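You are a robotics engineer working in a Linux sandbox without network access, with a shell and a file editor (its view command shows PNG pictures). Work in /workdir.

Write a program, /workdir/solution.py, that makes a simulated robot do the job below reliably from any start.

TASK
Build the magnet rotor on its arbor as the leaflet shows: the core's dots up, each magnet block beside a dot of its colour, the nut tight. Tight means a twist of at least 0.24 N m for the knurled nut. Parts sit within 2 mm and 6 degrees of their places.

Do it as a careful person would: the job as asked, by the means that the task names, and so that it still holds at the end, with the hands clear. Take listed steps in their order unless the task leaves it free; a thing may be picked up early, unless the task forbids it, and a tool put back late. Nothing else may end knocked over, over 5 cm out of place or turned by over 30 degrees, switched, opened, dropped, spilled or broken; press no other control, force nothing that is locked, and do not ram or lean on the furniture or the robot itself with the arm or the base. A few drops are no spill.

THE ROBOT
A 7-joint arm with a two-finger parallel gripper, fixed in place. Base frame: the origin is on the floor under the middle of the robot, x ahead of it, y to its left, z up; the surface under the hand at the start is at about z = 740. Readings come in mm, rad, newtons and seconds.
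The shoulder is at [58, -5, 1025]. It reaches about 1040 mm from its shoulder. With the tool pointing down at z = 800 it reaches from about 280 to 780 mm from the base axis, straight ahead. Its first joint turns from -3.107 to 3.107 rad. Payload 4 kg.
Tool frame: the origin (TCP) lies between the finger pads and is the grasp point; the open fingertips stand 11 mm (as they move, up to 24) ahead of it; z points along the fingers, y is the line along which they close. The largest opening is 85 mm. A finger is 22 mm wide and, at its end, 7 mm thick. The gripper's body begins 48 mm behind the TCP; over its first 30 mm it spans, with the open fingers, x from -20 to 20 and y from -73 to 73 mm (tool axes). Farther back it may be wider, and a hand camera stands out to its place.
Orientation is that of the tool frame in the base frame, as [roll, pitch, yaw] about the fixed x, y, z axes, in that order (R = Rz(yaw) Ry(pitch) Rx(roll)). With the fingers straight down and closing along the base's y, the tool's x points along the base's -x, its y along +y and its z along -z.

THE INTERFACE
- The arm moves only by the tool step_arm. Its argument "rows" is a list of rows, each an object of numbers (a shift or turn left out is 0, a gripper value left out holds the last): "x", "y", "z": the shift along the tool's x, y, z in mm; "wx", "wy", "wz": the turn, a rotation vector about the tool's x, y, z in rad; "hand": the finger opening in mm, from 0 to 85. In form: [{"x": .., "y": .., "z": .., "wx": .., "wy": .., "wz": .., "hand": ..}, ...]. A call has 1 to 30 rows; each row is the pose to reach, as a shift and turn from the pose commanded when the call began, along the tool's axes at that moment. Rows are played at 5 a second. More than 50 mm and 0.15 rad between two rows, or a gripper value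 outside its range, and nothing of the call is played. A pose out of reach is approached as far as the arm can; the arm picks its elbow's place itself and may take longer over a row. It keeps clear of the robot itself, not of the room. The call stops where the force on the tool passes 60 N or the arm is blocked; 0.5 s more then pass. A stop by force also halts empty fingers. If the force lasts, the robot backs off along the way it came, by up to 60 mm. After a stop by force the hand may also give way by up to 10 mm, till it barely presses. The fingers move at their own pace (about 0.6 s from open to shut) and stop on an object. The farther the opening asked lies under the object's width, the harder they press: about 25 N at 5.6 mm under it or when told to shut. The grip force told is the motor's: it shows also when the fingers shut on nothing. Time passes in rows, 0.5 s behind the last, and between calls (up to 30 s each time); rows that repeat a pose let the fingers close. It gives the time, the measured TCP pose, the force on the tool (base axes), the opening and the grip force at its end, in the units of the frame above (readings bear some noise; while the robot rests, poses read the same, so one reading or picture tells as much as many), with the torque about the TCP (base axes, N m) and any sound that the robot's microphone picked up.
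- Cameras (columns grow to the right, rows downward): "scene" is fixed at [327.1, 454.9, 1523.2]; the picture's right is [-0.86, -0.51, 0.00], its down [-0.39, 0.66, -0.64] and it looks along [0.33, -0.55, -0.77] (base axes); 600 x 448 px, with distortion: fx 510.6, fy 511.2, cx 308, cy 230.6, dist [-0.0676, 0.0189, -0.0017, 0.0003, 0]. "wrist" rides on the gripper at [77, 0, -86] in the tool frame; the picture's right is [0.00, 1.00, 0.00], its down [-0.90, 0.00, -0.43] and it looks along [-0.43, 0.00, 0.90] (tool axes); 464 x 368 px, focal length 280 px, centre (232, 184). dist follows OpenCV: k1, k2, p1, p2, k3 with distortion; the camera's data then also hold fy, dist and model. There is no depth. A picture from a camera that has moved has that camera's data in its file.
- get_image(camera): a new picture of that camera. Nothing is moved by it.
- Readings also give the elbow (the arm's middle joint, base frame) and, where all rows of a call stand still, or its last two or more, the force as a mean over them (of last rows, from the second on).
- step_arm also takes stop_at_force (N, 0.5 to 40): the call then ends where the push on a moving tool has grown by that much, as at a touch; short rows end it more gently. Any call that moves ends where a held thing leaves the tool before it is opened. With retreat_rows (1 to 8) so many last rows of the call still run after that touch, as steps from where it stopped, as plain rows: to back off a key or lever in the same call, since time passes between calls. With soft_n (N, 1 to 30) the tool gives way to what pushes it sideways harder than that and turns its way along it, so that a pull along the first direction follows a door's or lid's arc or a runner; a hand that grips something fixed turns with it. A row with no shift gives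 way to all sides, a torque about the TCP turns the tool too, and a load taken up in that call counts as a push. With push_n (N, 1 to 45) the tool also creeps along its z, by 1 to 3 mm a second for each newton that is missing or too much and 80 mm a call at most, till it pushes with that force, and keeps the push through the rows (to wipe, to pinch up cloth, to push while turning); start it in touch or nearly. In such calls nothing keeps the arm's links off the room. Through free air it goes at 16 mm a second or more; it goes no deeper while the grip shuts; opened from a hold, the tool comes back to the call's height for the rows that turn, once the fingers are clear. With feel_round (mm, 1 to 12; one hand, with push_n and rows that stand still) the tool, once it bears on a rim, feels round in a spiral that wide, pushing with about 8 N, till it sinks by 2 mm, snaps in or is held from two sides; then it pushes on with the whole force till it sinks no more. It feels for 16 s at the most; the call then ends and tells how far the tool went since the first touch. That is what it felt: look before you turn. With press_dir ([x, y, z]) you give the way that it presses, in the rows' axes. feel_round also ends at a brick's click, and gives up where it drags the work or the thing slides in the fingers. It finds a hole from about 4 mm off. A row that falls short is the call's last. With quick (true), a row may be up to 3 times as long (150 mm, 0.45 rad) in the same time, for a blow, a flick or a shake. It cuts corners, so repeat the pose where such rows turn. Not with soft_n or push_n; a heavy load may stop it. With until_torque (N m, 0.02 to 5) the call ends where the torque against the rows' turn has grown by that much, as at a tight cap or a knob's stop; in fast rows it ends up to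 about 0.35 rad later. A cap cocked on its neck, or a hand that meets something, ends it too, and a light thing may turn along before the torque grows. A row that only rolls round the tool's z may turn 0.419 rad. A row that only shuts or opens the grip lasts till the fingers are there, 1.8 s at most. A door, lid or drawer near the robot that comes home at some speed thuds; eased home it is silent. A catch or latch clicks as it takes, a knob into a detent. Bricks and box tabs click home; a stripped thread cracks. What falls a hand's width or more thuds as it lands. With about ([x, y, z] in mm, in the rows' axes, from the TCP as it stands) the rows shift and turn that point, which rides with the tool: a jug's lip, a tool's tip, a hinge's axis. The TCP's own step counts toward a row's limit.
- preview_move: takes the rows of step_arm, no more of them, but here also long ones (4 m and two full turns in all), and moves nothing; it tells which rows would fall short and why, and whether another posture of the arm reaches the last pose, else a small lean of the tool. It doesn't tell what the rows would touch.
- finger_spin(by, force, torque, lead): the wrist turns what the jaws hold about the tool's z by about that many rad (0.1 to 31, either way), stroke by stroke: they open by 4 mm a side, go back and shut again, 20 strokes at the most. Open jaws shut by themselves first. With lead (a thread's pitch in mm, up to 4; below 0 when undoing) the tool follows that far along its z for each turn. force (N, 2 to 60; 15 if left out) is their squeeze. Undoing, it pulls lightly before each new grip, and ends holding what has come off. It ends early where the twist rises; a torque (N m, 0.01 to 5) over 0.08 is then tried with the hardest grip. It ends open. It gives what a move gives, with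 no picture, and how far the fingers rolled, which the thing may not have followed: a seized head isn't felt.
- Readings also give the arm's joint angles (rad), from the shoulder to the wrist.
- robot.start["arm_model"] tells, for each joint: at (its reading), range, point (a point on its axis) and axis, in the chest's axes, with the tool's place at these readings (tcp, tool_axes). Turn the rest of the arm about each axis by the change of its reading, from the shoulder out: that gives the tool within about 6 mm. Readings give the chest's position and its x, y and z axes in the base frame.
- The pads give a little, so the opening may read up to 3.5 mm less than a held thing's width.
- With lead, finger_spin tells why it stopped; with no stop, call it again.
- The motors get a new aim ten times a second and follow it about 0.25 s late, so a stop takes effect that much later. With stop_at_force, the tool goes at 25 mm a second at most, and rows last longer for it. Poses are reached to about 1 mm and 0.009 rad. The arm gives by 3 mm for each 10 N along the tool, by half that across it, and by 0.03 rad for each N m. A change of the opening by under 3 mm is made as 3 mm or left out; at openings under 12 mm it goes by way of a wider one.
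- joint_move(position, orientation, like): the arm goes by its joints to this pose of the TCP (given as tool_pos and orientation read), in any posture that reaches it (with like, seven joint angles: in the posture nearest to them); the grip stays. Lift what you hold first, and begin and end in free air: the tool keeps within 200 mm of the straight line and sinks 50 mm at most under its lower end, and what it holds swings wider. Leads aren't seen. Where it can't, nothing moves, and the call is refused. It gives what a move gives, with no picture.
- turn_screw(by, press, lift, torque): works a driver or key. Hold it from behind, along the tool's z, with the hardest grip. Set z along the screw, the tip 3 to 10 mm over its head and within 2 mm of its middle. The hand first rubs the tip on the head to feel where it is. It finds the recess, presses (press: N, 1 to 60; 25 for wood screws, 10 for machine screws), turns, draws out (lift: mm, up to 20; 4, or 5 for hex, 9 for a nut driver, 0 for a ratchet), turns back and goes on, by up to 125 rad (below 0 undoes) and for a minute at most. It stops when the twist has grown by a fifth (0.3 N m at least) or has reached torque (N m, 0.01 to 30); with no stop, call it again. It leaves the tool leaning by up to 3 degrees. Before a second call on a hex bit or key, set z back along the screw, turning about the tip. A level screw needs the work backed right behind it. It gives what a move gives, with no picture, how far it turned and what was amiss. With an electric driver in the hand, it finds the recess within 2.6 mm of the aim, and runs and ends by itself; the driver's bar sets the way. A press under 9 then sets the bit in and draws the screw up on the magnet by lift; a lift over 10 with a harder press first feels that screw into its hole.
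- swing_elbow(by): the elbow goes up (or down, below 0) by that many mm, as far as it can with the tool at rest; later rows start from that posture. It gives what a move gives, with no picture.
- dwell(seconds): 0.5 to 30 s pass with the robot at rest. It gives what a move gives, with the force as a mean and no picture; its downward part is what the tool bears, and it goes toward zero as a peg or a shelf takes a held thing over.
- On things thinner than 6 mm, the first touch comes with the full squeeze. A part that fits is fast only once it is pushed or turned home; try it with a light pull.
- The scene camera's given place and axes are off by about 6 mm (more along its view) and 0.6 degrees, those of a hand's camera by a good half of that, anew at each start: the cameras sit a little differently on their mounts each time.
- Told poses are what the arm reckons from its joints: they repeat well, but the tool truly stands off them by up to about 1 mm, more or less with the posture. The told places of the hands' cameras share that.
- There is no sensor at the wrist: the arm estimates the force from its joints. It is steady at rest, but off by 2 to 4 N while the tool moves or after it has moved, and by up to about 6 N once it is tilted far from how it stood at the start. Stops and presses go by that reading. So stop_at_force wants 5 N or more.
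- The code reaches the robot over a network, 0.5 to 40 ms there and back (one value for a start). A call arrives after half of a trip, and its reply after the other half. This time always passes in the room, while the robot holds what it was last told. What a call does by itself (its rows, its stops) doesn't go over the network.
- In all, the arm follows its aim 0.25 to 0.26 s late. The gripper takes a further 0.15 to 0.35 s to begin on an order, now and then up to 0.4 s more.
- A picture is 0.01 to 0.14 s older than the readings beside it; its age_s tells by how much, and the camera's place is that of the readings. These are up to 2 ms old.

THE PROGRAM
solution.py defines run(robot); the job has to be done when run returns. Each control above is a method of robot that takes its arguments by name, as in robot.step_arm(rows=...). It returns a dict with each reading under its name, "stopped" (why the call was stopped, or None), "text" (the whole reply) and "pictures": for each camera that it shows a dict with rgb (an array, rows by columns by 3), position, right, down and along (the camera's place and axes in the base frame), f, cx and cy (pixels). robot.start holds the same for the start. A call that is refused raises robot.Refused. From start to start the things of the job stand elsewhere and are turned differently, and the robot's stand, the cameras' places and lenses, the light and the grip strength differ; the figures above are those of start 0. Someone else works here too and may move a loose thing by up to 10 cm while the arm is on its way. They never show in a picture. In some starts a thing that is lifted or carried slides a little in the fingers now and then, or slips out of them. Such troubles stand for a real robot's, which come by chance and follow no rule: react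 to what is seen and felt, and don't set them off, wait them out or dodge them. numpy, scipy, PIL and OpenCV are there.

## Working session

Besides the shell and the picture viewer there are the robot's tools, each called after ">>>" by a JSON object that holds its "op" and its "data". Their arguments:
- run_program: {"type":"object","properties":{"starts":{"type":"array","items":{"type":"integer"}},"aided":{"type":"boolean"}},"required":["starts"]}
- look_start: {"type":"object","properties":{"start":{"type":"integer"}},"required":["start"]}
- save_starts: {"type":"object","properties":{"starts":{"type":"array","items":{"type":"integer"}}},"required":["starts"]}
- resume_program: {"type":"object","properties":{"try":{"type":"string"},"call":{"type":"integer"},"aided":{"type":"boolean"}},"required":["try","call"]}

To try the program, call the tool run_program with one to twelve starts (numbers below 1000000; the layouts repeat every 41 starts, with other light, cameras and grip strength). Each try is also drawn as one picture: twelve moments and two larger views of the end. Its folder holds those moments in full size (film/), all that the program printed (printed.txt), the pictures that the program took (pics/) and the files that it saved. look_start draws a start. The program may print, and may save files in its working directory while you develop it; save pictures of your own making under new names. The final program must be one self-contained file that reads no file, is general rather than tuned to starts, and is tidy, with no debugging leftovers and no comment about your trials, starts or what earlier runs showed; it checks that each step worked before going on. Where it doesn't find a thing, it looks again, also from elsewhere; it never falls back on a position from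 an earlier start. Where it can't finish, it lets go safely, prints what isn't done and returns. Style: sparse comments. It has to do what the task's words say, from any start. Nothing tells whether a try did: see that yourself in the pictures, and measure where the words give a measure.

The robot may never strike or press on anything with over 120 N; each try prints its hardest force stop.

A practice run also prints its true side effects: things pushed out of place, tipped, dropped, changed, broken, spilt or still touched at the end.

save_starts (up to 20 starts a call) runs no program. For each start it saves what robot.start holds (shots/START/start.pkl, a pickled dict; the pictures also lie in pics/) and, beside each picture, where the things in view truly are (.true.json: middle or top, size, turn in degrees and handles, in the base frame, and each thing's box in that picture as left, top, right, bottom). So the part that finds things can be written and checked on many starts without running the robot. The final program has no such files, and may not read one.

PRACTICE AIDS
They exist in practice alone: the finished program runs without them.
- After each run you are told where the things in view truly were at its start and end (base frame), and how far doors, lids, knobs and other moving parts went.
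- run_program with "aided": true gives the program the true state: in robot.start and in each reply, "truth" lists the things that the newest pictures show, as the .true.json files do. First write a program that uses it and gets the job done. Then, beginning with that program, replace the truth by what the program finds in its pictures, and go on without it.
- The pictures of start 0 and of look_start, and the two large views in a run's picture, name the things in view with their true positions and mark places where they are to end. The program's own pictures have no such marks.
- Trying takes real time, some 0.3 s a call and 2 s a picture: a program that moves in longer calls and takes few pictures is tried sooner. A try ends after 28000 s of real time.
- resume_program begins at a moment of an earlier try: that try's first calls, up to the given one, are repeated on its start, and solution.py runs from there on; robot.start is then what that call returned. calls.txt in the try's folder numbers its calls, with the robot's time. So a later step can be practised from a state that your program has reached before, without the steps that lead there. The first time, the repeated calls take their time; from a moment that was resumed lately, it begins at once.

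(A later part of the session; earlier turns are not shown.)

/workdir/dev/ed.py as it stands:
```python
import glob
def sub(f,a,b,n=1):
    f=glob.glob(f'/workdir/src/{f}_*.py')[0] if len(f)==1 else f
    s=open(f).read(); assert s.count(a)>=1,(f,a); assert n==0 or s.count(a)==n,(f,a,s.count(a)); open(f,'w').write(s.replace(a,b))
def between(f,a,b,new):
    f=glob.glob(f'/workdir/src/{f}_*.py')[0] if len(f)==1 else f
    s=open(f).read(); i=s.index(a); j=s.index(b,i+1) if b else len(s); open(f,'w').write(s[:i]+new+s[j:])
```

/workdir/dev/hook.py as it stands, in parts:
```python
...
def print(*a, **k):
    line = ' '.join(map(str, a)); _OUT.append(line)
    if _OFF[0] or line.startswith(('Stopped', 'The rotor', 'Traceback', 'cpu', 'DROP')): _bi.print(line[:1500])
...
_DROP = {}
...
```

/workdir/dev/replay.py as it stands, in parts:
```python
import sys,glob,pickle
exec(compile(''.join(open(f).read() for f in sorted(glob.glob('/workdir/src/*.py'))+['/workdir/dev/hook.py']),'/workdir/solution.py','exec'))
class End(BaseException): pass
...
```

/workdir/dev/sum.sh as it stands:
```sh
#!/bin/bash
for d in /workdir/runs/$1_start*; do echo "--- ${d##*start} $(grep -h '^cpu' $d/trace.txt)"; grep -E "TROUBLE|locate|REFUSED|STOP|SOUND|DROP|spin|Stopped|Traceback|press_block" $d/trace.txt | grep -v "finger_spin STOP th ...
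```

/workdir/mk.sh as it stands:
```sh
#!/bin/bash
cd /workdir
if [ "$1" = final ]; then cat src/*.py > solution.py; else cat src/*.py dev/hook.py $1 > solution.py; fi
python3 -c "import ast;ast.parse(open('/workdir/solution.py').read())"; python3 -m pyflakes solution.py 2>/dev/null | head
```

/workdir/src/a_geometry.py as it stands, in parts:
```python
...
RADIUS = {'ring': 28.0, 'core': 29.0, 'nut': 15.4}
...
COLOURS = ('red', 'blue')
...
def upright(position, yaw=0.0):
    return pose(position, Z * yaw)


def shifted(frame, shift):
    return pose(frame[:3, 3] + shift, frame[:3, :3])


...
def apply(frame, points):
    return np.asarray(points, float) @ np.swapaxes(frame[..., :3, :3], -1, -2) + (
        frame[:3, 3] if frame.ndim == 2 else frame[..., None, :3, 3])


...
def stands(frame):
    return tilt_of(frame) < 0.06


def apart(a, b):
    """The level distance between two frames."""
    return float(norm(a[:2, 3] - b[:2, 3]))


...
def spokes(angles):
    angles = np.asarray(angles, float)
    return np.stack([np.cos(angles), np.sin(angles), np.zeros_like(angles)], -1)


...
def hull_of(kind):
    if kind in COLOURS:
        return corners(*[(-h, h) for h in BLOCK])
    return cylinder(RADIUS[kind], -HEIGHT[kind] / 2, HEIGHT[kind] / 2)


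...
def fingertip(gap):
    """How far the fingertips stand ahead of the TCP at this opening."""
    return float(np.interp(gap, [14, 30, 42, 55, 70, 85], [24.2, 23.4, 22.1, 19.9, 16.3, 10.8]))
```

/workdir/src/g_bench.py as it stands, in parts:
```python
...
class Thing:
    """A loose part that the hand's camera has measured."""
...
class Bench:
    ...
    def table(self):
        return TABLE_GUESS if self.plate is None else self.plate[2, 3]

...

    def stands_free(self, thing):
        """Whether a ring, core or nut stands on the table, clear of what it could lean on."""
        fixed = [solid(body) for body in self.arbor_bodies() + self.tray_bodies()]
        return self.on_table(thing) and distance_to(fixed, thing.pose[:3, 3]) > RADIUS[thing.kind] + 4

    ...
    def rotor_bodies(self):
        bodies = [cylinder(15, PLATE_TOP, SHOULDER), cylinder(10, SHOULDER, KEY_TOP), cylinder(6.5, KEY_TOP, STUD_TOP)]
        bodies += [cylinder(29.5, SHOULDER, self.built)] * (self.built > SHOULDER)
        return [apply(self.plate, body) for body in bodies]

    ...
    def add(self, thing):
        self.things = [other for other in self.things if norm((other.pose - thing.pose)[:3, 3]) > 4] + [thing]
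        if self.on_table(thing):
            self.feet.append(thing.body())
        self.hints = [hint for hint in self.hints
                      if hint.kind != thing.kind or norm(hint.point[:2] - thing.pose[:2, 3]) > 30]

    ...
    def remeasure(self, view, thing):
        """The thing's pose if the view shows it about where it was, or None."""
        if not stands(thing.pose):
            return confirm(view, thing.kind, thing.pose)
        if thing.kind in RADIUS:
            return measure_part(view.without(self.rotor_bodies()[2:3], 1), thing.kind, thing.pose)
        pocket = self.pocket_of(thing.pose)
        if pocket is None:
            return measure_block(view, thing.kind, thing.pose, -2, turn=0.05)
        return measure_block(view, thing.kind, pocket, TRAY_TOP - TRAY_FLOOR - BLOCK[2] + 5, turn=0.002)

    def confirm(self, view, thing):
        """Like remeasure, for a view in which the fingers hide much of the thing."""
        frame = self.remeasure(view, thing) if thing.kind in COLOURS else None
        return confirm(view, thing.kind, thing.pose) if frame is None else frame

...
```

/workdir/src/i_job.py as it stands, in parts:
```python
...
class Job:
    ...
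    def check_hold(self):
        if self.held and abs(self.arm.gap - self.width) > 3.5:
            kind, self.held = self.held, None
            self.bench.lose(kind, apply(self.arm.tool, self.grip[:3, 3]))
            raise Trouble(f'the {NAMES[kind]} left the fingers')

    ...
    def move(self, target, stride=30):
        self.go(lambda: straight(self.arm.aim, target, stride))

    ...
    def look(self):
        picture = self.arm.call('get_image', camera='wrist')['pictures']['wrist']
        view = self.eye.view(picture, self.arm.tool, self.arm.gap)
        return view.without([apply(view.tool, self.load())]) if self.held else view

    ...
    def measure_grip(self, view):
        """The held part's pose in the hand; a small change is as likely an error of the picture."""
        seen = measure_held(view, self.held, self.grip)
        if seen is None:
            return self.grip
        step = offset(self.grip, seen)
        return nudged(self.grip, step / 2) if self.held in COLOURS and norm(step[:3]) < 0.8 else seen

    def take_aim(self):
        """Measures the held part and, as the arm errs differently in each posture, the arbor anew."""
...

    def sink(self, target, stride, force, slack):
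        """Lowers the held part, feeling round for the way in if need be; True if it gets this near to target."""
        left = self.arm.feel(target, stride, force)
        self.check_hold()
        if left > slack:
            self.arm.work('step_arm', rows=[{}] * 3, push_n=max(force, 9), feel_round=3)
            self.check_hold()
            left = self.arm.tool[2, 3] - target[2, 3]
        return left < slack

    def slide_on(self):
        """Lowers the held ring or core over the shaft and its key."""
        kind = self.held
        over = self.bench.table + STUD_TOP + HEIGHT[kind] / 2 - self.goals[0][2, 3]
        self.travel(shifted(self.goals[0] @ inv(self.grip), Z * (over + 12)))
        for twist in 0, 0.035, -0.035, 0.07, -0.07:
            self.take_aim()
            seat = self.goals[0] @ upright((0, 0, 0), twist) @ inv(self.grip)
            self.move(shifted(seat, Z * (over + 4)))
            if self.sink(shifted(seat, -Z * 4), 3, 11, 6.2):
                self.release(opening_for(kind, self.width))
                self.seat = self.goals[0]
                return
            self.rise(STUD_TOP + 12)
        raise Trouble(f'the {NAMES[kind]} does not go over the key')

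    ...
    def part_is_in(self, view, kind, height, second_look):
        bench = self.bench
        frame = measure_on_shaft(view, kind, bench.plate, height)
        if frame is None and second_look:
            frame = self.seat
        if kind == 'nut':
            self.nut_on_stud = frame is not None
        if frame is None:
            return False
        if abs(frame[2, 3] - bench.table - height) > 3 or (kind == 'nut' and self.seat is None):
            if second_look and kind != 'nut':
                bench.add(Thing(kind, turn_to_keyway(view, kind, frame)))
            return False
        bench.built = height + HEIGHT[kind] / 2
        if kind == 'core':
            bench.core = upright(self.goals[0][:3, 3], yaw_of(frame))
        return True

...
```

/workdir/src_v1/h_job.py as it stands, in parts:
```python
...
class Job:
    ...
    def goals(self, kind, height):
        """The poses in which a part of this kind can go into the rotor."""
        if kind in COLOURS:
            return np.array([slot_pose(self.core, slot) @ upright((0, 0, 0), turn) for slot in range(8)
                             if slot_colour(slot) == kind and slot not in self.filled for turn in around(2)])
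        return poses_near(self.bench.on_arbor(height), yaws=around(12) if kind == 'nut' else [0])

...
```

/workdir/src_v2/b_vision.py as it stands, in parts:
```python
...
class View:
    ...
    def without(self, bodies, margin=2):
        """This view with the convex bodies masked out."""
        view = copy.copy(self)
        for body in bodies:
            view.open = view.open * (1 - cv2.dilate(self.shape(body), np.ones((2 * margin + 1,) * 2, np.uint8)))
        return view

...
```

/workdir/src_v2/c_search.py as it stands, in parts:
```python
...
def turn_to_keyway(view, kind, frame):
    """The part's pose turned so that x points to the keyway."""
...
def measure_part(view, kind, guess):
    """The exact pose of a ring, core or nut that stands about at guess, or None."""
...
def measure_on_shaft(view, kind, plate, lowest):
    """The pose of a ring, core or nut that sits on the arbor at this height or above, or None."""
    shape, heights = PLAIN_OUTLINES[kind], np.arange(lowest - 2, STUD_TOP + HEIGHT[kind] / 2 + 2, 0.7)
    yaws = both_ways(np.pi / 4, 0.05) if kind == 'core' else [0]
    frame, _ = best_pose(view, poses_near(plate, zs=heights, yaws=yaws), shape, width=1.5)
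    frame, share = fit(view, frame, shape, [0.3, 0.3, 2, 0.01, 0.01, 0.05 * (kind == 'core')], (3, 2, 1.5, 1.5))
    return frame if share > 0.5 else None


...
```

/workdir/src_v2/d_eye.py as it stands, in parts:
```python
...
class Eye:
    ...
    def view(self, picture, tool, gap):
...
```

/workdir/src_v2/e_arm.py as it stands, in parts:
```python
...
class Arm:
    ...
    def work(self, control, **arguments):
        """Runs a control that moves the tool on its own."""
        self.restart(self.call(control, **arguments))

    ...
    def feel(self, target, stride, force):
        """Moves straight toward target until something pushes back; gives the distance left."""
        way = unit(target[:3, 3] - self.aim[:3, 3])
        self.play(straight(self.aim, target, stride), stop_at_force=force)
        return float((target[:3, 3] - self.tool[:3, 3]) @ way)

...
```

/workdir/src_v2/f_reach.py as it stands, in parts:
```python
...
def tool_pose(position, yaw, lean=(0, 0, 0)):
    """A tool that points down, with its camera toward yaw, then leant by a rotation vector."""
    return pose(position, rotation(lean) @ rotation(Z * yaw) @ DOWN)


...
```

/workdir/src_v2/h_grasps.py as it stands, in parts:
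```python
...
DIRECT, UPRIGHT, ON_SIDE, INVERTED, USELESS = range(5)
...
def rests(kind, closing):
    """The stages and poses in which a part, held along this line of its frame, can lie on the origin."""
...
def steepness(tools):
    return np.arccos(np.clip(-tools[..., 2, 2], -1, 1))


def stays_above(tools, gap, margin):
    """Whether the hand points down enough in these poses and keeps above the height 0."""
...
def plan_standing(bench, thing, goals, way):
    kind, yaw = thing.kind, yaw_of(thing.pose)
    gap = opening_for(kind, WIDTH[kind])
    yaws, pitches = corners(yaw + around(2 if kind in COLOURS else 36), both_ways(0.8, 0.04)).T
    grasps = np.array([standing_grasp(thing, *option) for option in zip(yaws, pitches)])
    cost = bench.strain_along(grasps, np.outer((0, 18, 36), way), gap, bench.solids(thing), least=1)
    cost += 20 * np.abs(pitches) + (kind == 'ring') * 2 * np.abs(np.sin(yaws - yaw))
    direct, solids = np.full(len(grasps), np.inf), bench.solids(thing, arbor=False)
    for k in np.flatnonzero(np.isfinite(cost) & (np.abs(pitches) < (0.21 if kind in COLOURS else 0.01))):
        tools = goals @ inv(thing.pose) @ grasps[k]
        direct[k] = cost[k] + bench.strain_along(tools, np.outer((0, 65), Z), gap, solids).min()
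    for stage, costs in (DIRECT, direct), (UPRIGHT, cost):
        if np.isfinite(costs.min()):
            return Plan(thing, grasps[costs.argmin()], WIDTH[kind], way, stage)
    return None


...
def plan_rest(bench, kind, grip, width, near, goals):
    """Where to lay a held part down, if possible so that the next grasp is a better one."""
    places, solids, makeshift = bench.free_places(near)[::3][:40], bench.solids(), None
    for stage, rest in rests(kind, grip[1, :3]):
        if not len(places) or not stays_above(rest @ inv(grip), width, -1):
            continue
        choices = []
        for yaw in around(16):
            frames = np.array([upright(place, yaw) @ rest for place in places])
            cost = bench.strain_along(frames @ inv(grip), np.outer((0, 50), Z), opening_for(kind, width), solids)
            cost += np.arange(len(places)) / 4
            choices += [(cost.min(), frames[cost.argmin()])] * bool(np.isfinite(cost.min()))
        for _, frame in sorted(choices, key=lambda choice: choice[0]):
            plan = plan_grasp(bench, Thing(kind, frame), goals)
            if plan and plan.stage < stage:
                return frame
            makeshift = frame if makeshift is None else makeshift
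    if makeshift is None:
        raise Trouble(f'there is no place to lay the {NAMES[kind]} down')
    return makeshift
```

```bash
cd /workdir/dev && cat > /tmp/e.py <<'E'
import sys; sys.path.insert(0,'/workdir/dev')
from ed import *
sub('c', "[0.3, 0.3, 2, 0.01, 0.01, 0.05 * (kind == 'core')], (3, 2, 1.5, 1.5))", "[0.8, 0.8, 3, 0.01, 0.01, 0.05 * (kind == 'core')], (4, 3, 2, 1.5, 1.5))")
sub('i', '''        if abs(frame[2, 3] - bench.table - height) > 3 or (kind == 'nut' and self.seat is None):
            if second_look and kind != 'nut':
                bench.add(Thing(kind, turn_to_keyway(view, kind, frame)))
''', '''        error = abs(frame[2, 3] - bench.table - height)
        if error > 5 or (kind == 'nut' and (error > 3 or self.seat is None)):
            if second_look and kind != 'nut':
                bench.add(Thing(kind, frame))
''')
sub('g', '''    def stands_free(self, thing):''', '''    def on_shaft(self, thing):
        return thing.kind in RADIUS and apart(thing.pose, self.plate) < 5

    def stands_free(self, thing):''')
sub('g', '''        if not stands(thing.pose):
            return confirm(view, thing.kind, thing.pose)
        if thing.kind in RADIUS:
            return measure_part(view.without(self.rotor_bodies()[2:3], 1), thing.kind, thing.pose)
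''', '''        if not stands(thing.pose) or self.on_shaft(thing):
            return confirm(view, thing.kind, thing.pose)
        if thing.kind in RADIUS:
            return measure_part(view.without(self.rotor_bodies()[2:3], 1), thing.kind, thing.pose)
''')
sub('h', '''    for k in np.flatnonzero(np.isfinite(cost) & (np.abs(pitches) < (0.21 if kind in COLOURS else 0.01))):
''', '''    # The shaft hides a keyway, so a part that sits on it goes by way of the table.
    level = (np.abs(pitches) < (0.21 if kind in COLOURS else 0.01)) & (not bench.on_shaft(thing))
    for k in np.flatnonzero(np.isfinite(cost) & level):
''')
sub('h', '''    for stage, rest in rests(kind, grip[1, :3]):
        if not len(places) or not stays_above(rest @ inv(grip), width, -1):
            continue
        choices = []
''', '''    options = [(stage, rest) for stage, rest in rests(kind, grip[1, :3]) if stays_above(rest @ inv(grip), width, -1)]
    # A part that has twisted in the fingers is let go where they or it touch the table.
    hanging = tool_pose(Z * max(apply(grip, hull_of(kind))[:, 2].max(), fingertip(width)), 0) @ grip
    for stage, rest in (options or [(USELESS, hanging)]) if len(places) else ():
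        choices = []
''')
sub('i', '''    def sink(self, target, stride, force, slack):
        """Lowers the held part, feeling round for the way in if need be; True if it gets this near to target."""
        left = self.arm.feel(target, stride, force)
        self.check_hold()
        if left > slack:
            self.arm.work('step_arm', rows=[{}] * 3, push_n=max(force, 9), feel_round=3)
''', '''    def sink(self, target, stride, force, slack, feel_round=True):
        """Lowers the held part, feeling round for the way in if need be; True if it gets this near to target."""
        left = self.arm.feel(target, stride, force)
        self.check_hold()
        if left > slack and feel_round:
            self.arm.work('step_arm', rows=[{}] * 3, push_n=9, feel_round=3)
''')
sub('i', '''        for twist in 0, 0.035, -0.035, 0.07, -0.07:
            self.take_aim()
            seat = self.goals[0] @ upright((0, 0, 0), twist) @ inv(self.grip)
            self.move(shifted(seat, Z * (over + 4)))
            if self.sink(shifted(seat, -Z * 4), 3, 11, 6.2):
''', '''        for attempt, twist in enumerate((0, 0.035, -0.035, 0, 0.07, -0.07)):
            self.take_aim()
            seat = self.goals[0] @ upright((0, 0, 0), twist) @ inv(self.grip)
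            if steepness(seat) > 0.25:
                break
            self.move(shifted(seat, Z * (over + 4)))
            if self.sink(shifted(seat, -Z * 4), 3, 11, 6.2, feel_round=attempt == 3):
''')
E
python3 /tmp/e.py; cd /workdir; cat > /tmp/off1.py <<'E'

# test of the fallbacks
_sv = Job.survey
_aim = Job.take_aim
def _survey(self):
    _sv(self)
    mode = _MODE.get((round(self.bench.plate[0, 3] / 10), round(self.bench.plate[1, 3] / 10)))
    print('DROP mode', mode)
    if mode == 'offset':
        a = _DROP['rng'].uniform(0, 6.3)
        self.bench.plate = shifted(self.bench.plate, 1.6 * spokes(a)); print('DROP offset', 1.6 * spokes(a))
        Job.take_aim = lambda self: setattr(self, 'grip', self.measure_grip(self.look()))
    if mode == 'yaw':
        n = [0]; so = Job.slide_on
        def slide_on(self):
            n[0] += 1
            if n[0] in (1, 3): self.goals = self.goals @ upright((0, 0, 0), 0.5)
            so(self)
        Job.slide_on = slide_on
    if mode == 'stuck':
        n = [0]; sk = Job.sink
        def sink(self, target, stride, force, slack, feel_round=True):
            n[0] += 1
            if n[0] in (1, 3):
                self.move(self.arm.aim @ upright((0, 0, 0), 0.4)); self.arm.feel(shifted(self.arm.aim, -Z * 30), 2, 6); return True
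            return sk(self, target, stride, force, slack, feel_round)
        Job.sink = sink
    if mode == 'nutoff':
        n = [0]; sk = Job.sink
        def sink(self, target, stride, force, slack, feel_round=True):
            if self.held == 'nut' and not n[0]:
                n[0] = 1; self.move(shifted(self.arm.aim, 3.5 * X)); self.arm.feel(shifted(self.arm.aim, -Z * 30), 1.5, 6); return True
            return sk(self, target, stride, force, slack, feel_round)
        Job.sink = sink
Job.survey = _survey
_MODE = {(64, -25): 'offset', (69, -10): 'yaw', (64, 0): 'stuck', (69, 0): 'nutoff', (64, 10): 'offset'}
E
./mk.sh /tmp/off1.py
```

```text
(no output)
```

>>> {"op": "run_program", "data": {"starts": [1004,1001,1003,1011,1010], "aided": true}}

```text
start 1004: the program ran to its end; ended at 632 s after 266 calls; force stops 0; side effects: none; picture: runs/022_start1004/film.png
truly, at the start (base frame, mm): rotor core middle [548.0, -464.0, 755.0], turned 150.0 degrees; end ring middle [708.0, -367.0, 744.0], turned -138.0 degrees; end ring middle [513.0, -147.0, 744.0], turned -177.0 degrees; magnet block middle [605.0, 17.0, 759.0], turned 0.0 degrees; magnet block middle [655.0, 17.0, 759.0], turned 0.0 degrees; magnet block middle [605.0, -28.0, 759.0], turned 0.0 degrees; magnet block middle [655.0, -28.0, 759.0], turned 0.0 degrees; magnet block middle [605.0, -73.0, 759.0], turned 0.0 degrees; magnet block middle [655.0, -73.0, 759.0], turned 0.0 degrees; magnet block middle [605.0, -118.0, 759.0], turned 0.0 degrees; magnet block middle [655.0, -118.0, 759.0], turned 0.0 degrees; knurled nut middle [742.0, -494.0, 746.0], turned 77.0 degrees
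truly, at the end (base frame, mm): rotor core middle [640.0, -250.0, 803.0], turned -180.0 degrees; end ring middle [640.0, -250.0, 784.0], turned 177.0 degrees; end ring middle [640.0, -250.0, 822.0], turned -180.0 degrees; knurled nut middle [640.0, -250.0, 832.0], turned 74.0 degrees; leaflet middle [937.0, -277.0, 873.0], turned -80.0 degrees
DROP mode offset
DROP offset [ 0.9  -1.32  0.  ]
The rotor is built and its nut is tight.
cpu 11 calls 267 pics 67

start 1001: the program ran to its end; ended at 662 s after 295 calls; force stops 0; side effects: none; picture: runs/022_start1001/film.png
truly, at the start (base frame, mm): rotor core middle [640.0, -225.0, 755.0], turned -87.0 degrees; end ring middle [551.0, 30.0, 744.0], turned 120.0 degrees; end ring middle [546.0, -364.0, 744.0], turned 117.0 degrees; magnet block middle [655.0, 167.0, 759.0], turned 0.0 degrees; magnet block middle [705.0, 167.0, 759.0], turned 0.0 degrees; magnet block middle [655.0, 122.0, 759.0], turned 0.0 degrees; magnet block middle [705.0, 122.0, 759.0], turned 0.0 degrees; magnet block middle [655.0, 77.0, 759.0], turned 0.0 degrees; magnet block middle [705.0, 77.0, 759.0], turned 0.0 degrees; magnet block middle [655.0, 32.0, 759.0], turned 0.0 degrees; magnet block middle [705.0, 32.0, 759.0], turned 0.0 degrees; knurled nut middle [756.0, -378.0, 746.0], turned 18.0 degrees
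truly, at the end (base frame, mm): rotor core middle [690.0, -100.0, 803.0], turned -178.0 degrees; end ring middle [690.0, -100.0, 784.0], turned -178.0 degrees; end ring middle [690.0, -100.0, 822.0], turned 180.0 degrees; knurled nut middle [690.0, -100.0, 832.0], turned 32.0 degrees; leaflet middle [996.0, -143.0, 873.0], turned -89.0 degrees
DROP mode yaw
The rotor is built and its nut is tight.
cpu 15 calls 296 pics 75

start 1003: the program ran to its end; ended at 612 s after 269 calls; force stops 0; side effects: none; picture: runs/022_start1003/film.png
truly, at the start (base frame, mm): rotor core middle [649.0, -184.0, 755.0], turned 44.0 degrees; end ring middle [376.0, -131.0, 744.0], turned -149.0 degrees; end ring middle [756.0, 33.0, 744.0], turned 180.0 degrees; magnet block middle [605.0, 267.0, 759.0], turned 0.0 degrees; magnet block middle [655.0, 267.0, 759.0], turned 0.0 degrees; magnet block middle [605.0, 222.0, 759.0], turned 0.0 degrees; magnet block middle [655.0, 222.0, 759.0], turned 0.0 degrees; magnet block middle [605.0, 177.0, 759.0], turned 0.0 degrees; magnet block middle [655.0, 177.0, 759.0], turned 0.0 degrees; magnet block middle [605.0, 132.0, 759.0], turned 0.0 degrees; magnet block middle [655.0, 132.0, 759.0], turned 0.0 degrees; knurled nut middle [656.0, -303.0, 746.0], turned -154.0 degrees
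truly, at the end (base frame, mm): rotor core middle [640.0, 0.0, 803.0], turned 179.0 degrees; end ring middle [640.0, 0.0, 822.0], turned -179.0 degrees; end ring middle [640.0, 0.0, 784.0], turned 179.0 degrees; knurled nut middle [640.0, 0.0, 832.0], turned -132.0 degrees; leaflet middle [928.0, 76.0, 873.0], turned -89.0 degrees
DROP mode stuck
The rotor is built and its nut is tight.
cpu 15 calls 270 pics 71

start 1011: the program ran to its end; ended at 1055 s after 283 calls; force stops 0; side effects: none; picture: runs/022_start1011/film.png
truly, at the start (base frame, mm): rotor core middle [676.0, -144.0, 755.0], turned -163.0 degrees; end ring middle [529.0, 101.0, 744.0], turned 18.0 degrees; end ring middle [743.0, -275.0, 744.0], turned -29.0 degrees; magnet block middle [655.0, 268.0, 759.0], turned 0.0 degrees; magnet block middle [705.0, 268.0, 759.0], turned 0.0 degrees; magnet block middle [655.0, 223.0, 759.0], turned 0.0 degrees; magnet block middle [705.0, 223.0, 759.0], turned 0.0 degrees; magnet block middle [655.0, 178.0, 759.0], turned 0.0 degrees; magnet block middle [705.0, 178.0, 759.0], turned 0.0 degrees; magnet block middle [655.0, 133.0, 759.0], turned 0.0 degrees; magnet block middle [705.0, 133.0, 759.0], turned 0.0 degrees; knurled nut middle [805.0, -127.0, 746.0], turned 169.0 degrees
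truly, at the end (base frame, mm): rotor core middle [690.0, 0.0, 803.0], turned -180.0 degrees; end ring middle [690.0, 0.0, 784.0], turned 178.0 degrees; end ring middle [690.0, 0.0, 822.0], turned -180.0 degrees; knurled nut middle [690.0, 0.0, 832.0], turned 170.0 degrees; leaflet middle [926.0, 137.0, 873.0], turned -79.0 degrees
DROP mode nutoff
The rotor is built and its nut is tight.
cpu 20 calls 284 pics 72

start 1010: the program ran to its end; ended at 664 s after 319 calls; force stops 0; side effects: none; picture: runs/022_start1010/film.png
truly, at the start (base frame, mm): rotor core middle [765.0, -30.0, 755.0], turned 122.0 degrees; end ring middle [595.0, -42.0, 744.0], turned 169.0 degrees; end ring middle [512.0, 78.0, 744.0], turned 141.0 degrees; magnet block middle [605.0, 367.0, 759.0], turned 0.0 degrees; magnet block middle [655.0, 367.0, 759.0], turned 0.0 degrees; magnet block middle [605.0, 322.0, 759.0], turned 0.0 degrees; magnet block middle [655.0, 322.0, 759.0], turned 0.0 degrees; magnet block middle [605.0, 277.0, 759.0], turned 0.0 degrees; magnet block middle [655.0, 277.0, 759.0], turned 0.0 degrees; magnet block middle [605.0, 232.0, 759.0], turned 0.0 degrees; magnet block middle [655.0, 232.0, 759.0], turned 0.0 degrees; knurled nut middle [728.0, -167.0, 746.0], turned 149.0 degrees
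truly, at the end (base frame, mm): rotor core middle [640.0, 100.0, 803.0], turned 179.0 degrees; end ring middle [640.0, 100.0, 822.0], turned -178.0 degrees; end ring middle [640.0, 100.0, 784.0], turned 180.0 degrees; knurled nut middle [640.0, 100.0, 832.0], turned 167.0 degrees; leaflet middle [951.0, 88.0, 873.0], turned -86.0 degrees
DROP mode offset
DROP offset [1.51 0.52 0.  ]
The rotor is built and its nut is tight.
cpu 21 calls 320 pics 88
```

```bash
cd /workdir && dev/sum.sh 022 | uniq -f2 | head -120
```

```text
--- 1001 cpu 15 calls 296 pics 75
DROP mode yaw
 #42 felt round [689.6, -100.6, 844.2] 54.8
 #180 felt round [679.7, -80.9, 842.0] 14.1
 #196 felt round [710.1, -108.8, 842.1] 14.1
 #289 645s spin 25 0.29 -> True
 #291 658s spin 4 0.45 -> True
--- 1003 cpu 15 calls 270 pics 71
DROP mode stuck
 #151 felt round [647.7, -21.8, 843.1] 13.9
 #263 570s spin 25 0.29 -> True
 #265 607s spin 4 0.45 -> True
--- 1004 cpu 11 calls 267 pics 67
DROP mode offset
DROP offset [ 0.9 -1.32 0. ]
 #84 felt round [647.6, -270.2, 842.8] 14.0
== #88 145s press_block 3.50
 #151 felt round [659.6, -258.5, 842.7] 14.0
 #224 felt round [639.9, -250.2, 840.2] 55.0
 #251 felt round [641.4, -250.9, 857.0] 30.8
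 #258 590s spin 25 0.29 -> True
 #262 627s spin 3 0.25 -> True
--- 1010 cpu 21 calls 320 pics 88
DROP mode offset
DROP offset [1.51 0.52 0. ]
 #23 SLIP [554.5, 85.9, 800.5] 0.0
 #50 felt round [639.8, 99.9, 802.5] 54.8
 #78 felt round [637.3, 98.6, 817.9] 57.6
 #94 felt round [661.1, 108.4, 842.2] 14.0
 #125 felt round [647.8, 79.2, 842.4] 14.0
 #152 SLIP [639.9, 136.5, 891.7] 0.0
 #167 246s locate -> <[636.8 188.8 742.8] y110.0 t90.0>
 #175 SLIP [594.5, 189.8, 797.2] 0.0
 #187 276s locate -> <[593.7 171.2 742.8] y-126.7 t90.0>
 #290 felt round [640.1, 99.9, 840.1] 54.8
 #306 felt round [640.3, 99.8, 859.1] 31.6
 #313 646s spin 25 0.29 -> True
 #315 659s spin 4 0.45 -> True
--- 1011 cpu 20 calls 284 pics 72
DROP mode nutoff
 #247 794s locate -> <[686.2 -0.1 839.4] y-179.4 t36.7>
 #277 1037s spin 25 0.29 -> True
 #279 1050s spin 4 0.45 -> True
```

```bash
cd /workdir && sed -n '/build nut/,$p' runs/022_start1011/trace.txt | cut -c1-170 | grep -v "confirm\|measure_held" | head -60; sed -n '10,48p' runs/022_start1001/trace.txt | cut -c1-150 | grep -v "confirm\|measure_held"
```

```text
== #195 286s build nut 92.00
   #195 286s choose nut -> stage1 nut<[ 805.9 -128.   746.3] y0.0 t0.0> grasp<[ 807.7 -128.3  767.1] y-10.0 t9.2> w31.0 
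   #197 290s remeasure  -> <[ 805.4 -126.9  746.1] y0.0 t0.0>
   #199 292s feel  -> -0.35
   #202 296s take  -> True
== #202 296s lay_down 
   #202 296s plan_rest  -> <[ 749.9 -139.9  746.4] y-12.3 t0.0>
   #204 301s feel  -> 24.07
   #206 304s choose nut -> stage0 nut<[ 749.9 -139.9  746.4] y-12.3 t0.0> grasp<[ 749.9 -139.9  765.7] y-12.3 t0.0> w31.0 
   #208 305s remeasure  -> <[ 749.8 -139.9  746.4] y-12.3 t0.1>
   #210 308s feel  -> -0.36
   #213 311s take  -> True
   #215 314s measure_grip  -> <[-1.3 -0.  20.5] y-0.1 t0.2>
   #218 318s feel  -> 24.02
   #219 340s spin 6 0.29 -> False
   #221 403s spin 25 0.29 -> False
   #223 466s spin 25 0.29 -> False
   #225 528s spin 25 0.29 -> False
   #227 590s spin 25 0.29 -> False
   #229 652s spin 25 0.25 -> False
   #231 714s spin 25 0.25 -> False
   #233 776s spin 25 0.25 -> False
   #236 780s measure_on_shaft  -> None
   #238 782s measure_on_shaft  -> None
   #238 782s is_in nut 92.00 -> False
== #239 782s inspect nut [689.9   0.4 740.4]
   #247 794s locate  -> <[686.2  -0.1 839.4] y-179.4 t36.7>
   #247 794s choose nut -> stage1 nut<[686.2  -0.1 839.4] y-179.4 t36.7> grasp<[675.6  -0.7 857.4] y3.4 t11.5> w31.0 
   #249 805s remeasure  -> <[686.4  -0.1 839.4] y-179.3 t36.8>
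   #251 808s feel  -> 0.21
   #255 812s take  -> True
== #255 812s lay_down 
   #255 812s plan_rest  -> <[549.9   0.4 746.4] y-137.2 t0.0>
   #257 819s feel  -> 23.08
   #259 822s choose nut -> stage0 nut<[549.9   0.4 746.4] y-137.2 t0.0> grasp<[549.9   0.4 765.7] y32.8 t0.0> w31.0 
   #261 824s remeasure  -> <[549.9   1.3 746. ] y-137.2 t0.0>
   #263 827s feel  -> -0.29
   #266 830s take  -> True
   #268 833s measure_grip  -> <[-0.7 -0.  20.3] y170.0 t0.5>
   #270 837s feel  -> 5.92
   #270 837s sink  -> True
   #271 859s spin 6 0.29 -> False
   #273 922s spin 25 0.29 -> False
   #275 984s spin 25 0.29 -> False
   #277 finger_spin STOP the twist at the wrist rose to the torque asked for [690.0, 0.2, 853.8] 48.3
   #277 1037s spin 25 0.29 -> True
   #279 finger_spin STOP the twist at the wrist rose to the torque asked for [689.6, 0.1, 854.9] 47.2
   #279 1050s spin 4 0.45 -> True
   #282 1053s measure_on_shaft  -> <[690.2   0.1 832. ] y180.0 t0.1>
   #282 1053s is_in nut 92.00 -> True
The rotor is built and its nut is tight.
cpu 20 calls 284 pics 72
   hint ring [ 554. -364.  740.] 260
   #18 note + ring[546 -365 744] -  hints nu nu co co co co nu nu co co co co co pockets 8
DROP mode yaw
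== #18 36s build ring 44.00
   #18 36s choose ring -> stage0 ring<[551.4  29.8 743.8] y119.6 t0.0> grasp<[551.4  29.8 761.7] y-60.4 t0.0> w55.0 
   #20 40s remeasure  -> <[551.   29.4 744.8] y119.8 t0.1>
   #22 43s feel  -> -0.22
   #25 46s take  -> True
   #27 50s measure_grip  -> <[-0.1 -0.  18.2] y-180.0 t0.3>
   #29 54s feel  -> 46.35
   #29 54s sink  -> False
   #31 56s measure_grip  -> <[-0.1 -0.  18.3] y179.9 t0.4>
   #33 59s feel  -> 46.43
   #33 59s sink  -> False
   #35 60s measure_grip  -> <[ 0.  -0.  18.1] y179.9 t0.4>
   #37 64s feel  -> 46.29
   #37 64s sink  -> False
   #39 66s measure_grip  -> <[-0.1 -0.  18.2] y179.9 t0.6>
   #41 69s feel  -> 46.25
   #42 step_arm STOP stopped in row 3: it sank and bears again, or is held from two sides; the commanded pose is now the measured one [689.6, -100.6, 
   #42 83s sink  -> False
   #44 84s measure_grip  -> <[-0.   0.  18.1] y179.5 t0.8>
   #46 88s feel  -> 46.01
   #46 88s sink  -> False
   #48 90s measure_grip  -> <[-0.1 -0.  18.1] y179.4 t1.0>
   #50 94s feel  -> 46.01
   #50 94s sink  -> False
== #51 95s lay_down 
   #51 95s plan_rest  -> <[ 550.1 -101.3  743.5] y158.1 t0.0>
   #53 102s feel  -> 24.81
   #55 105s choose ring -> stage0 ring<[ 550.1 -101.3  743.5] y158.1 t0.0> grasp<[ 550.1 -101.3  761.4] y-21.9 t0.0> w55.0 
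   #57 106s remeasure  -> <[ 550.5 -101.3  744.7] y157.4 t0.1>
```

```bash
cd /workdir && cp -r src src_v3 && ./mk.sh
```

```text
(no output)
```

>>> {"op": "run_program", "data": {"starts": [2050,2051,2052,2053,2054,2055,2056,2057,2058,2059,2060,2061], "aided": true}}

```text
start 2050: the program ran to its end; ended at 520 s after 226 calls; force stops 0; side effects: none; picture: runs/023_start2050/film.png
truly, at the start (base frame, mm): rotor core middle [627.0, -219.0, 755.0], turned -132.0 degrees; end ring middle [808.0, 94.0, 744.0], turned -124.0 degrees; end ring middle [549.0, -50.0, 744.0], turned -145.0 degrees; magnet block middle [655.0, 218.0, 759.0], turned 0.0 degrees; magnet block middle [705.0, 218.0, 759.0], turned 0.0 degrees; magnet block middle [655.0, 173.0, 759.0], turned 0.0 degrees; magnet block middle [705.0, 173.0, 759.0], turned 0.0 degrees; magnet block middle [655.0, 128.0, 759.0], turned 0.0 degrees; magnet block middle [705.0, 128.0, 759.0], turned 0.0 degrees; magnet block middle [655.0, 83.0, 759.0], turned 0.0 degrees; magnet block middle [705.0, 83.0, 759.0], turned 0.0 degrees; knurled nut middle [761.0, -281.0, 746.0], turned -38.0 degrees
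truly, at the end (base frame, mm): rotor core middle [690.0, -50.0, 803.0], turned -179.0 degrees; end ring middle [690.0, -50.0, 822.0], turned 179.0 degrees; end ring middle [690.0, -50.0, 784.0], turned 180.0 degrees; knurled nut middle [690.0, -50.0, 832.0], turned -11.0 degrees; leaflet middle [1001.0, -111.0, 873.0], turned -99.0 degrees
The rotor is built and its nut is tight.
cpu 11 calls 227 pics 59

start 2051: the program ran to its end; ended at 689 s after 300 calls; force stops 0; side effects: none; picture: runs/023_start2051/film.png
truly, at the start (base frame, mm): rotor core middle [535.0, 367.0, 755.0], turned 139.0 degrees; end ring middle [817.0, 88.0, 744.0], turned -116.0 degrees; end ring middle [805.0, 296.0, 744.0], turned -3.0 degrees; magnet block middle [695.0, -17.0, 759.0], turned -180.0 degrees; magnet block middle [645.0, -17.0, 759.0], turned -180.0 degrees; magnet block middle [695.0, 28.0, 759.0], turned -180.0 degrees; magnet block middle [645.0, 28.0, 759.0], turned -180.0 degrees; magnet block middle [695.0, 73.0, 759.0], turned -180.0 degrees; magnet block middle [645.0, 73.0, 759.0], turned -180.0 degrees; magnet block middle [695.0, 118.0, 759.0], turned -180.0 degrees; magnet block middle [645.0, 118.0, 759.0], turned -180.0 degrees; knurled nut middle [657.0, 499.0, 746.0], turned -79.0 degrees; leaflet middle [354.0, 184.0, 873.0], turned 92.0 degrees
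truly, at the end (base frame, mm): rotor core middle [660.0, 250.0, 803.0], turned 0.0 degrees; end ring middle [660.0, 250.0, 784.0], turned 0.0 degrees; end ring middle [660.0, 250.0, 822.0], turned -1.0 degrees; knurled nut middle [660.0, 250.0, 832.0], turned -123.0 degrees; leaflet middle [354.0, 184.0, 873.0], turned 92.0 degrees
The rotor is built and its nut is tight.
cpu 28 calls 301 pics 80

start 2052: the program ran to its end; ended at 560 s after 239 calls; force stops 0; side effects: none; picture: runs/023_start2052/film.png
truly, at the start (base frame, mm): rotor core middle [652.0, -31.0, 755.0], turned -88.0 degrees; end ring middle [824.0, 258.0, 744.0], turned 73.0 degrees; end ring middle [797.0, 84.0, 744.0], turned -33.0 degrees; magnet block middle [655.0, 367.0, 759.0], turned 0.0 degrees; magnet block middle [705.0, 367.0, 759.0], turned 0.0 degrees; magnet block middle [655.0, 322.0, 759.0], turned 0.0 degrees; magnet block middle [705.0, 322.0, 759.0], turned 0.0 degrees; magnet block middle [655.0, 277.0, 759.0], turned 0.0 degrees; magnet block middle [705.0, 277.0, 759.0], turned 0.0 degrees; magnet block middle [655.0, 232.0, 759.0], turned 0.0 degrees; magnet block middle [705.0, 232.0, 759.0], turned 0.0 degrees; knurled nut middle [790.0, -10.0, 746.0], turned 48.0 degrees
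truly, at the end (base frame, mm): rotor core middle [690.0, 100.0, 803.0], turned -180.0 degrees; end ring middle [690.0, 100.0, 822.0], turned -180.0 degrees; end ring middle [690.0, 100.0, 784.0], turned -180.0 degrees; knurled nut middle [690.0, 100.0, 832.0], turned 41.0 degrees; leaflet middle [1026.0, 135.0, 873.0], turned -91.0 degrees
The rotor is built and its nut is tight.
cpu 13 calls 240 pics 61

start 2053: the program ran to its end; ended at 564 s after 241 calls; force stops 0; side effects: none; picture: runs/023_start2053/film.png
truly, at the start (base frame, mm): rotor core middle [765.0, 5.0, 755.0], turned -147.0 degrees; end ring middle [537.0, -62.0, 744.0], turned 111.0 degrees; end ring middle [685.0, -216.0, 744.0], turned -154.0 degrees; magnet block middle [605.0, 318.0, 759.0], turned 0.0 degrees; magnet block middle [655.0, 318.0, 759.0], turned 0.0 degrees; magnet block middle [605.0, 273.0, 759.0], turned 0.0 degrees; magnet block middle [655.0, 273.0, 759.0], turned 0.0 degrees; magnet block middle [605.0, 228.0, 759.0], turned 0.0 degrees; magnet block middle [655.0, 228.0, 759.0], turned 0.0 degrees; magnet block middle [605.0, 183.0, 759.0], turned 0.0 degrees; magnet block middle [655.0, 183.0, 759.0], turned 0.0 degrees; knurled nut middle [771.0, -200.0, 746.0], turned 4.0 degrees
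truly, at the end (base frame, mm): rotor core middle [640.0, 50.0, 803.0], turned 180.0 degrees; end ring middle [640.0, 50.0, 784.0], turned -179.0 degrees; end ring middle [640.0, 50.0, 822.0], turned -180.0 degrees; knurled nut middle [640.0, 50.0, 832.0], turned 31.0 degrees; leaflet middle [958.0, 26.0, 873.0], turned -96.0 degrees
The rotor is built and its nut is tight.
cpu 18 calls 242 pics 66

start 2054: the program ran to its end; ended at 521 s after 215 calls; force stops 0; side effects: none; picture: runs/023_start2054/film.png
truly, at the start (base frame, mm): rotor core middle [747.0, -106.0, 755.0], turned 39.0 degrees; end ring middle [597.0, -301.0, 744.0], turned -104.0 degrees; end ring middle [604.0, -178.0, 744.0], turned 105.0 degrees; magnet block middle [605.0, 267.0, 759.0], turned 0.0 degrees; magnet block middle [655.0, 267.0, 759.0], turned 0.0 degrees; magnet block middle [605.0, 222.0, 759.0], turned 0.0 degrees; magnet block middle [655.0, 222.0, 759.0], turned 0.0 degrees; magnet block middle [605.0, 177.0, 759.0], turned 0.0 degrees; magnet block middle [655.0, 177.0, 759.0], turned 0.0 degrees; magnet block middle [605.0, 132.0, 759.0], turned 0.0 degrees; magnet block middle [655.0, 132.0, 759.0], turned 0.0 degrees; knurled nut middle [744.0, -344.0, 746.0], turned 126.0 degrees
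truly, at the end (base frame, mm): rotor core middle [640.0, 0.0, 803.0], turned 180.0 degrees; end ring middle [640.0, 0.0, 822.0], turned -180.0 degrees; end ring middle [640.0, 0.0, 784.0], turned 179.0 degrees; knurled nut middle [640.0, 0.0, 832.0], turned 149.0 degrees; leaflet middle [961.0, 73.0, 873.0], turned -93.0 degrees
The rotor is built and its nut is tight.
cpu 11 calls 216 pics 57

start 2055: the program ran to its end; ended at 607 s after 283 calls; force stops 0; side effects: none; picture: runs/023_start2055/film.png
truly, at the start (base frame, mm): rotor core middle [704.0, -156.0, 755.0], turned 134.0 degrees; end ring middle [753.0, 83.0, 744.0], turned -106.0 degrees; end ring middle [586.0, -75.0, 744.0], turned -56.0 degrees; magnet block middle [605.0, 317.0, 759.0], turned 0.0 degrees; magnet block middle [655.0, 317.0, 759.0], turned 0.0 degrees; magnet block middle [605.0, 272.0, 759.0], turned 0.0 degrees; magnet block middle [655.0, 272.0, 759.0], turned 0.0 degrees; magnet block middle [605.0, 227.0, 759.0], turned 0.0 degrees; magnet block middle [655.0, 227.0, 759.0], turned 0.0 degrees; magnet block middle [605.0, 182.0, 759.0], turned 0.0 degrees; magnet block middle [655.0, 182.0, 759.0], turned 0.0 degrees; knurled nut middle [527.0, -166.0, 746.0], turned 162.0 degrees
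truly, at the end (base frame, mm): rotor core middle [640.0, 50.0, 803.0], turned -180.0 degrees; end ring middle [640.0, 50.0, 784.0], turned -178.0 degrees; end ring middle [640.0, 50.0, 822.0], turned 180.0 degrees; knurled nut middle [640.0, 50.0, 832.0], turned 179.0 degrees; leaflet middle [947.0, 31.0, 873.0], turned -80.0 degrees
The rotor is built and its nut is tight.
cpu 25 calls 284 pics 82

start 2056: the program ran to its end; ended at 507 s after 216 calls; force stops 0; side effects: none; picture: runs/023_start2056/film.png
truly, at the start (base frame, mm): rotor core middle [664.0, -139.0, 755.0], turned -110.0 degrees; end ring middle [440.0, 97.0, 744.0], turned -146.0 degrees; end ring middle [521.0, -175.0, 744.0], turned -15.0 degrees; magnet block middle [605.0, 267.0, 759.0], turned 0.0 degrees; magnet block middle [655.0, 267.0, 759.0], turned 0.0 degrees; magnet block middle [605.0, 222.0, 759.0], turned 0.0 degrees; magnet block middle [655.0, 222.0, 759.0], turned 0.0 degrees; magnet block middle [605.0, 177.0, 759.0], turned 0.0 degrees; magnet block middle [655.0, 177.0, 759.0], turned 0.0 degrees; magnet block middle [605.0, 132.0, 759.0], turned 0.0 degrees; magnet block middle [655.0, 132.0, 759.0], turned 0.0 degrees; knurled nut middle [738.0, -290.0, 746.0], turned -139.0 degrees
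truly, at the end (base frame, mm): rotor core middle [640.0, 0.0, 803.0], turned -180.0 degrees; end ring middle [640.0, 0.0, 822.0], turned -179.0 degrees; end ring middle [640.0, 0.0, 784.0], turned 180.0 degrees; knurled nut middle [640.0, 0.0, 832.0], turned -122.0 degrees; leaflet middle [956.0, -78.0, 873.0], turned -94.0 degrees
The rotor is built and its nut is tight.
cpu 11 calls 217 pics 57

start 2057: the program ran to its end; ended at 511 s after 207 calls; force stops 0; side effects: none; picture: runs/023_start2057/film.png
truly, at the start (base frame, mm): rotor core middle [663.0, -163.0, 755.0], turned -12.0 degrees; end ring middle [462.0, -7.0, 744.0], turned 43.0 degrees; end ring middle [754.0, 83.0, 744.0], turned 177.0 degrees; magnet block middle [605.0, 267.0, 759.0], turned 0.0 degrees; magnet block middle [655.0, 267.0, 759.0], turned 0.0 degrees; magnet block middle [605.0, 222.0, 759.0], turned 0.0 degrees; magnet block middle [655.0, 222.0, 759.0], turned 0.0 degrees; magnet block middle [605.0, 177.0, 759.0], turned 0.0 degrees; magnet block middle [655.0, 177.0, 759.0], turned 0.0 degrees; magnet block middle [605.0, 132.0, 759.0], turned 0.0 degrees; magnet block middle [655.0, 132.0, 759.0], turned 0.0 degrees; knurled nut middle [542.0, -198.0, 746.0], turned 95.0 degrees
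truly, at the end (base frame, mm): rotor core middle [640.0, 0.0, 803.0], turned -179.0 degrees; end ring middle [640.0, 0.0, 822.0], turned -177.0 degrees; end ring middle [640.0, 0.0, 784.0], turned -179.0 degrees; knurled nut middle [640.0, 0.0, 832.0], turned 108.0 degrees; leaflet middle [934.0, -29.0, 873.0], turned -92.0 degrees
The rotor is built and its nut is tight.
cpu 11 calls 208 pics 55

start 2058: the program ran to its end; ended at 563 s after 222 calls; force stops 0; side effects: none; picture: runs/023_start2058/film.png
truly, at the start (base frame, mm): rotor core middle [721.0, -141.0, 755.0], turned -24.0 degrees; end ring middle [498.0, -256.0, 744.0], turned 75.0 degrees; end ring middle [452.0, -4.0, 744.0], turned -138.0 degrees; magnet block middle [605.0, 317.0, 759.0], turned 0.0 degrees; magnet block middle [655.0, 317.0, 759.0], turned 0.0 degrees; magnet block middle [605.0, 272.0, 759.0], turned 0.0 degrees; magnet block middle [655.0, 272.0, 759.0], turned 0.0 degrees; magnet block middle [605.0, 227.0, 759.0], turned 0.0 degrees; magnet block middle [655.0, 227.0, 759.0], turned 0.0 degrees; magnet block middle [605.0, 182.0, 759.0], turned 0.0 degrees; magnet block middle [655.0, 182.0, 759.0], turned 0.0 degrees; knurled nut middle [720.0, -267.0, 746.0], turned 110.0 degrees
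truly, at the end (base frame, mm): rotor core middle [640.0, 50.0, 803.0], turned 178.0 degrees; end ring middle [640.0, 50.0, 822.0], turned 180.0 degrees; end ring middle [640.0, 50.0, 784.0], turned 178.0 degrees; knurled nut middle [640.0, 50.0, 832.0], turned 134.0 degrees; leaflet middle [892.0, 181.0, 873.0], turned -87.0 degrees
The rotor is built and its nut is tight.
cpu 12 calls 223 pics 59

start 2059: the program ran to its end; ended at 509 s after 219 calls; force stops 0; side effects: none; picture: runs/023_start2059/film.png
truly, at the start (base frame, mm): rotor core middle [600.0, -12.0, 755.0], turned -96.0 degrees; end ring middle [731.0, -33.0, 744.0], turned 156.0 degrees; end ring middle [505.0, -102.0, 744.0], turned -104.0 degrees; magnet block middle [605.0, 367.0, 759.0], turned 0.0 degrees; magnet block middle [655.0, 367.0, 759.0], turned 0.0 degrees; magnet block middle [605.0, 322.0, 759.0], turned 0.0 degrees; magnet block middle [655.0, 322.0, 759.0], turned 0.0 degrees; magnet block middle [605.0, 277.0, 759.0], turned 0.0 degrees; magnet block middle [655.0, 277.0, 759.0], turned 0.0 degrees; magnet block middle [605.0, 232.0, 759.0], turned 0.0 degrees; magnet block middle [655.0, 232.0, 759.0], turned 0.0 degrees; knurled nut middle [699.0, -136.0, 746.0], turned 65.0 degrees
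truly, at the end (base frame, mm): rotor core middle [640.0, 100.0, 803.0], turned -180.0 degrees; end ring middle [640.0, 100.0, 784.0], turned 179.0 degrees; end ring middle [640.0, 100.0, 822.0], turned -179.0 degrees; knurled nut middle [640.0, 100.0, 832.0], turned 83.0 degrees; leaflet middle [931.0, 97.0, 873.0], turned -82.0 degrees
The rotor is built and its nut is tight.
cpu 12 calls 220 pics 60

start 2060: the program ran to its end; ended at 548 s after 224 calls; force stops 0; side effects: none; picture: runs/023_start2060/film.png
truly, at the start (base frame, mm): rotor core middle [618.0, -18.0, 755.0], turned 150.0 degrees; end ring middle [724.0, -23.0, 744.0], turned 120.0 degrees; end ring middle [507.0, -181.0, 744.0], turned -84.0 degrees; magnet block middle [605.0, 367.0, 759.0], turned 0.0 degrees; magnet block middle [655.0, 367.0, 759.0], turned 0.0 degrees; magnet block middle [605.0, 322.0, 759.0], turned 0.0 degrees; magnet block middle [655.0, 322.0, 759.0], turned 0.0 degrees; magnet block middle [605.0, 277.0, 759.0], turned 0.0 degrees; magnet block middle [655.0, 277.0, 759.0], turned 0.0 degrees; magnet block middle [605.0, 232.0, 759.0], turned 0.0 degrees; magnet block middle [655.0, 232.0, 759.0], turned 0.0 degrees; knurled nut middle [824.0, -149.0, 746.0], turned -79.0 degrees
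truly, at the end (base frame, mm): rotor core middle [640.0, 100.0, 803.0], turned 180.0 degrees; end ring middle [640.0, 100.0, 784.0], turned 180.0 degrees; end ring middle [539.0, 112.0, 744.0], turned 88.0 degrees; magnet block middle [632.0, 120.0, 803.0], turned -68.0 degrees; magnet block middle [631.0, 80.0, 803.0], turned 67.0 degrees; magnet block middle [648.0, 79.0, 803.0], turned -68.0 degrees; magnet block middle [649.0, 120.0, 803.0], turned 67.0 degrees; magnet block middle [620.0, 92.0, 803.0], turned 22.0 degrees; magnet block middle [620.0, 109.0, 803.0], turned -23.0 degrees; magnet block middle [661.0, 108.0, 803.0], turned 22.0 degrees; magnet block middle [661.0, 91.0, 803.0], turned -23.0 degrees; knurled nut middle [640.0, 100.0, 832.0], turned -49.0 degrees; leaflet middle [938.0, 166.0, 873.0], turned -93.0 degrees
The rotor is built and its nut is tight.
cpu 12 calls 225 pics 60

start 2061: the program ran to its end; ended at 613 s after 250 calls; force stops 0; side effects: none; picture: runs/023_start2061/film.png
truly, at the start (base frame, mm): rotor core middle [549.0, 430.0, 755.0], turned 28.0 degrees; end ring middle [803.0, 213.0, 744.0], turned -6.0 degrees; end ring middle [717.0, 429.0, 744.0], turned -28.0 degrees; magnet block middle [695.0, -17.0, 759.0], turned -180.0 degrees; magnet block middle [645.0, -17.0, 759.0], turned -180.0 degrees; magnet block middle [695.0, 28.0, 759.0], turned -180.0 degrees; magnet block middle [645.0, 28.0, 759.0], turned -180.0 degrees; magnet block middle [695.0, 73.0, 759.0], turned -180.0 degrees; magnet block middle [645.0, 73.0, 759.0], turned -180.0 degrees; magnet block middle [695.0, 118.0, 759.0], turned -180.0 degrees; magnet block middle [645.0, 118.0, 759.0], turned -180.0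 degrees; knurled nut middle [432.0, 527.0, 746.0], turned 16.0 degrees; leaflet middle [465.0, 150.0, 873.0], turned 90.0 degrees
truly, at the end (base frame, mm): rotor core middle [660.0, 250.0, 803.0], turned 0.0 degrees; end ring middle [660.0, 250.0, 784.0], turned 0.0 degrees; end ring middle [660.0, 250.0, 822.0], turned 0.0 degrees; knurled nut middle [660.0, 250.0, 832.0], turned -20.0 degrees; leaflet middle [465.0, 150.0, 873.0], turned 90.0 degrees
The rotor is built and its nut is tight.
cpu 31 calls 251 pics 70
```

```bash
cd /workdir && dev/sum.sh 023 | grep -v "felt round.* 1[34]\.[0-9]$\|spin .*True" | uniq -f2 | head -80
```

```text
--- 2050 cpu 11 calls 227 pics 59
--- 2051 cpu 28 calls 301 pics 80
 #21 SLIP [806.3, 295.5, 774.5] 0.0
 #32 58s locate -> <[808.9 302.8 745.3] y0.1 t2.0>
 #39 SLIP [806.8, 301.3, 777.9] 39.6
!! #39 76s take TROUBLE the end ring left the fingers
 #49 SLIP [799.3, 313.2, 776.0] 44.1
!! #49 90s take TROUBLE the end ring left the fingers
 #79 SLIP [819.1, 89.1, 781.0] 45.6
!! #79 152s take TROUBLE the end ring left the fingers
== #153 264s press_block 2.50
--- 2052 cpu 13 calls 240 pics 61
 #226 felt round [690.3, 99.2, 857.1] 31.6
--- 2053 cpu 18 calls 242 pics 66
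 #83 SLIP [628.0, 117.3, 848.2] 0.0
 #99 145s locate -> <[626. 135.1 754.8] y137.3 t0.6>
--- 2054 cpu 11 calls 216 pics 57
--- 2055 cpu 25 calls 284 pics 82
 #38 SLIP [662.2, -24.4, 851.4] 4.8
 #159 SLIP [643.8, 119.7, 843.2] 0.0
 #175 250s locate -> <[657.3 122.4 747. ] y-153.5 t90.0>
 #224 SLIP [612.4, -13.4, 854.0] 0.0
 #240 348s locate -> <[605.5 -31.5 749.7] y-52.8 t10.6>
--- 2056 cpu 11 calls 217 pics 57
--- 2057 cpu 11 calls 208 pics 55
 #194 felt round [641.3, -0.9, 859.2] 30.7
--- 2058 cpu 12 calls 223 pics 59
 #177 SLIP [573.1, -90.5, 780.6] 0.0
--- 2059 cpu 12 calls 220 pics 60
 #37 SLIP [599.4, -14.7, 793.2] 0.0
!! #37 66s take TROUBLE the core left the fingers
--- 2060 cpu 12 calls 225 pics 60
 #184 SLIP [609.4, 61.7, 876.4] 0.0
--- 2061 cpu 31 calls 251 pics 70
 #25 48s locate -> None
```

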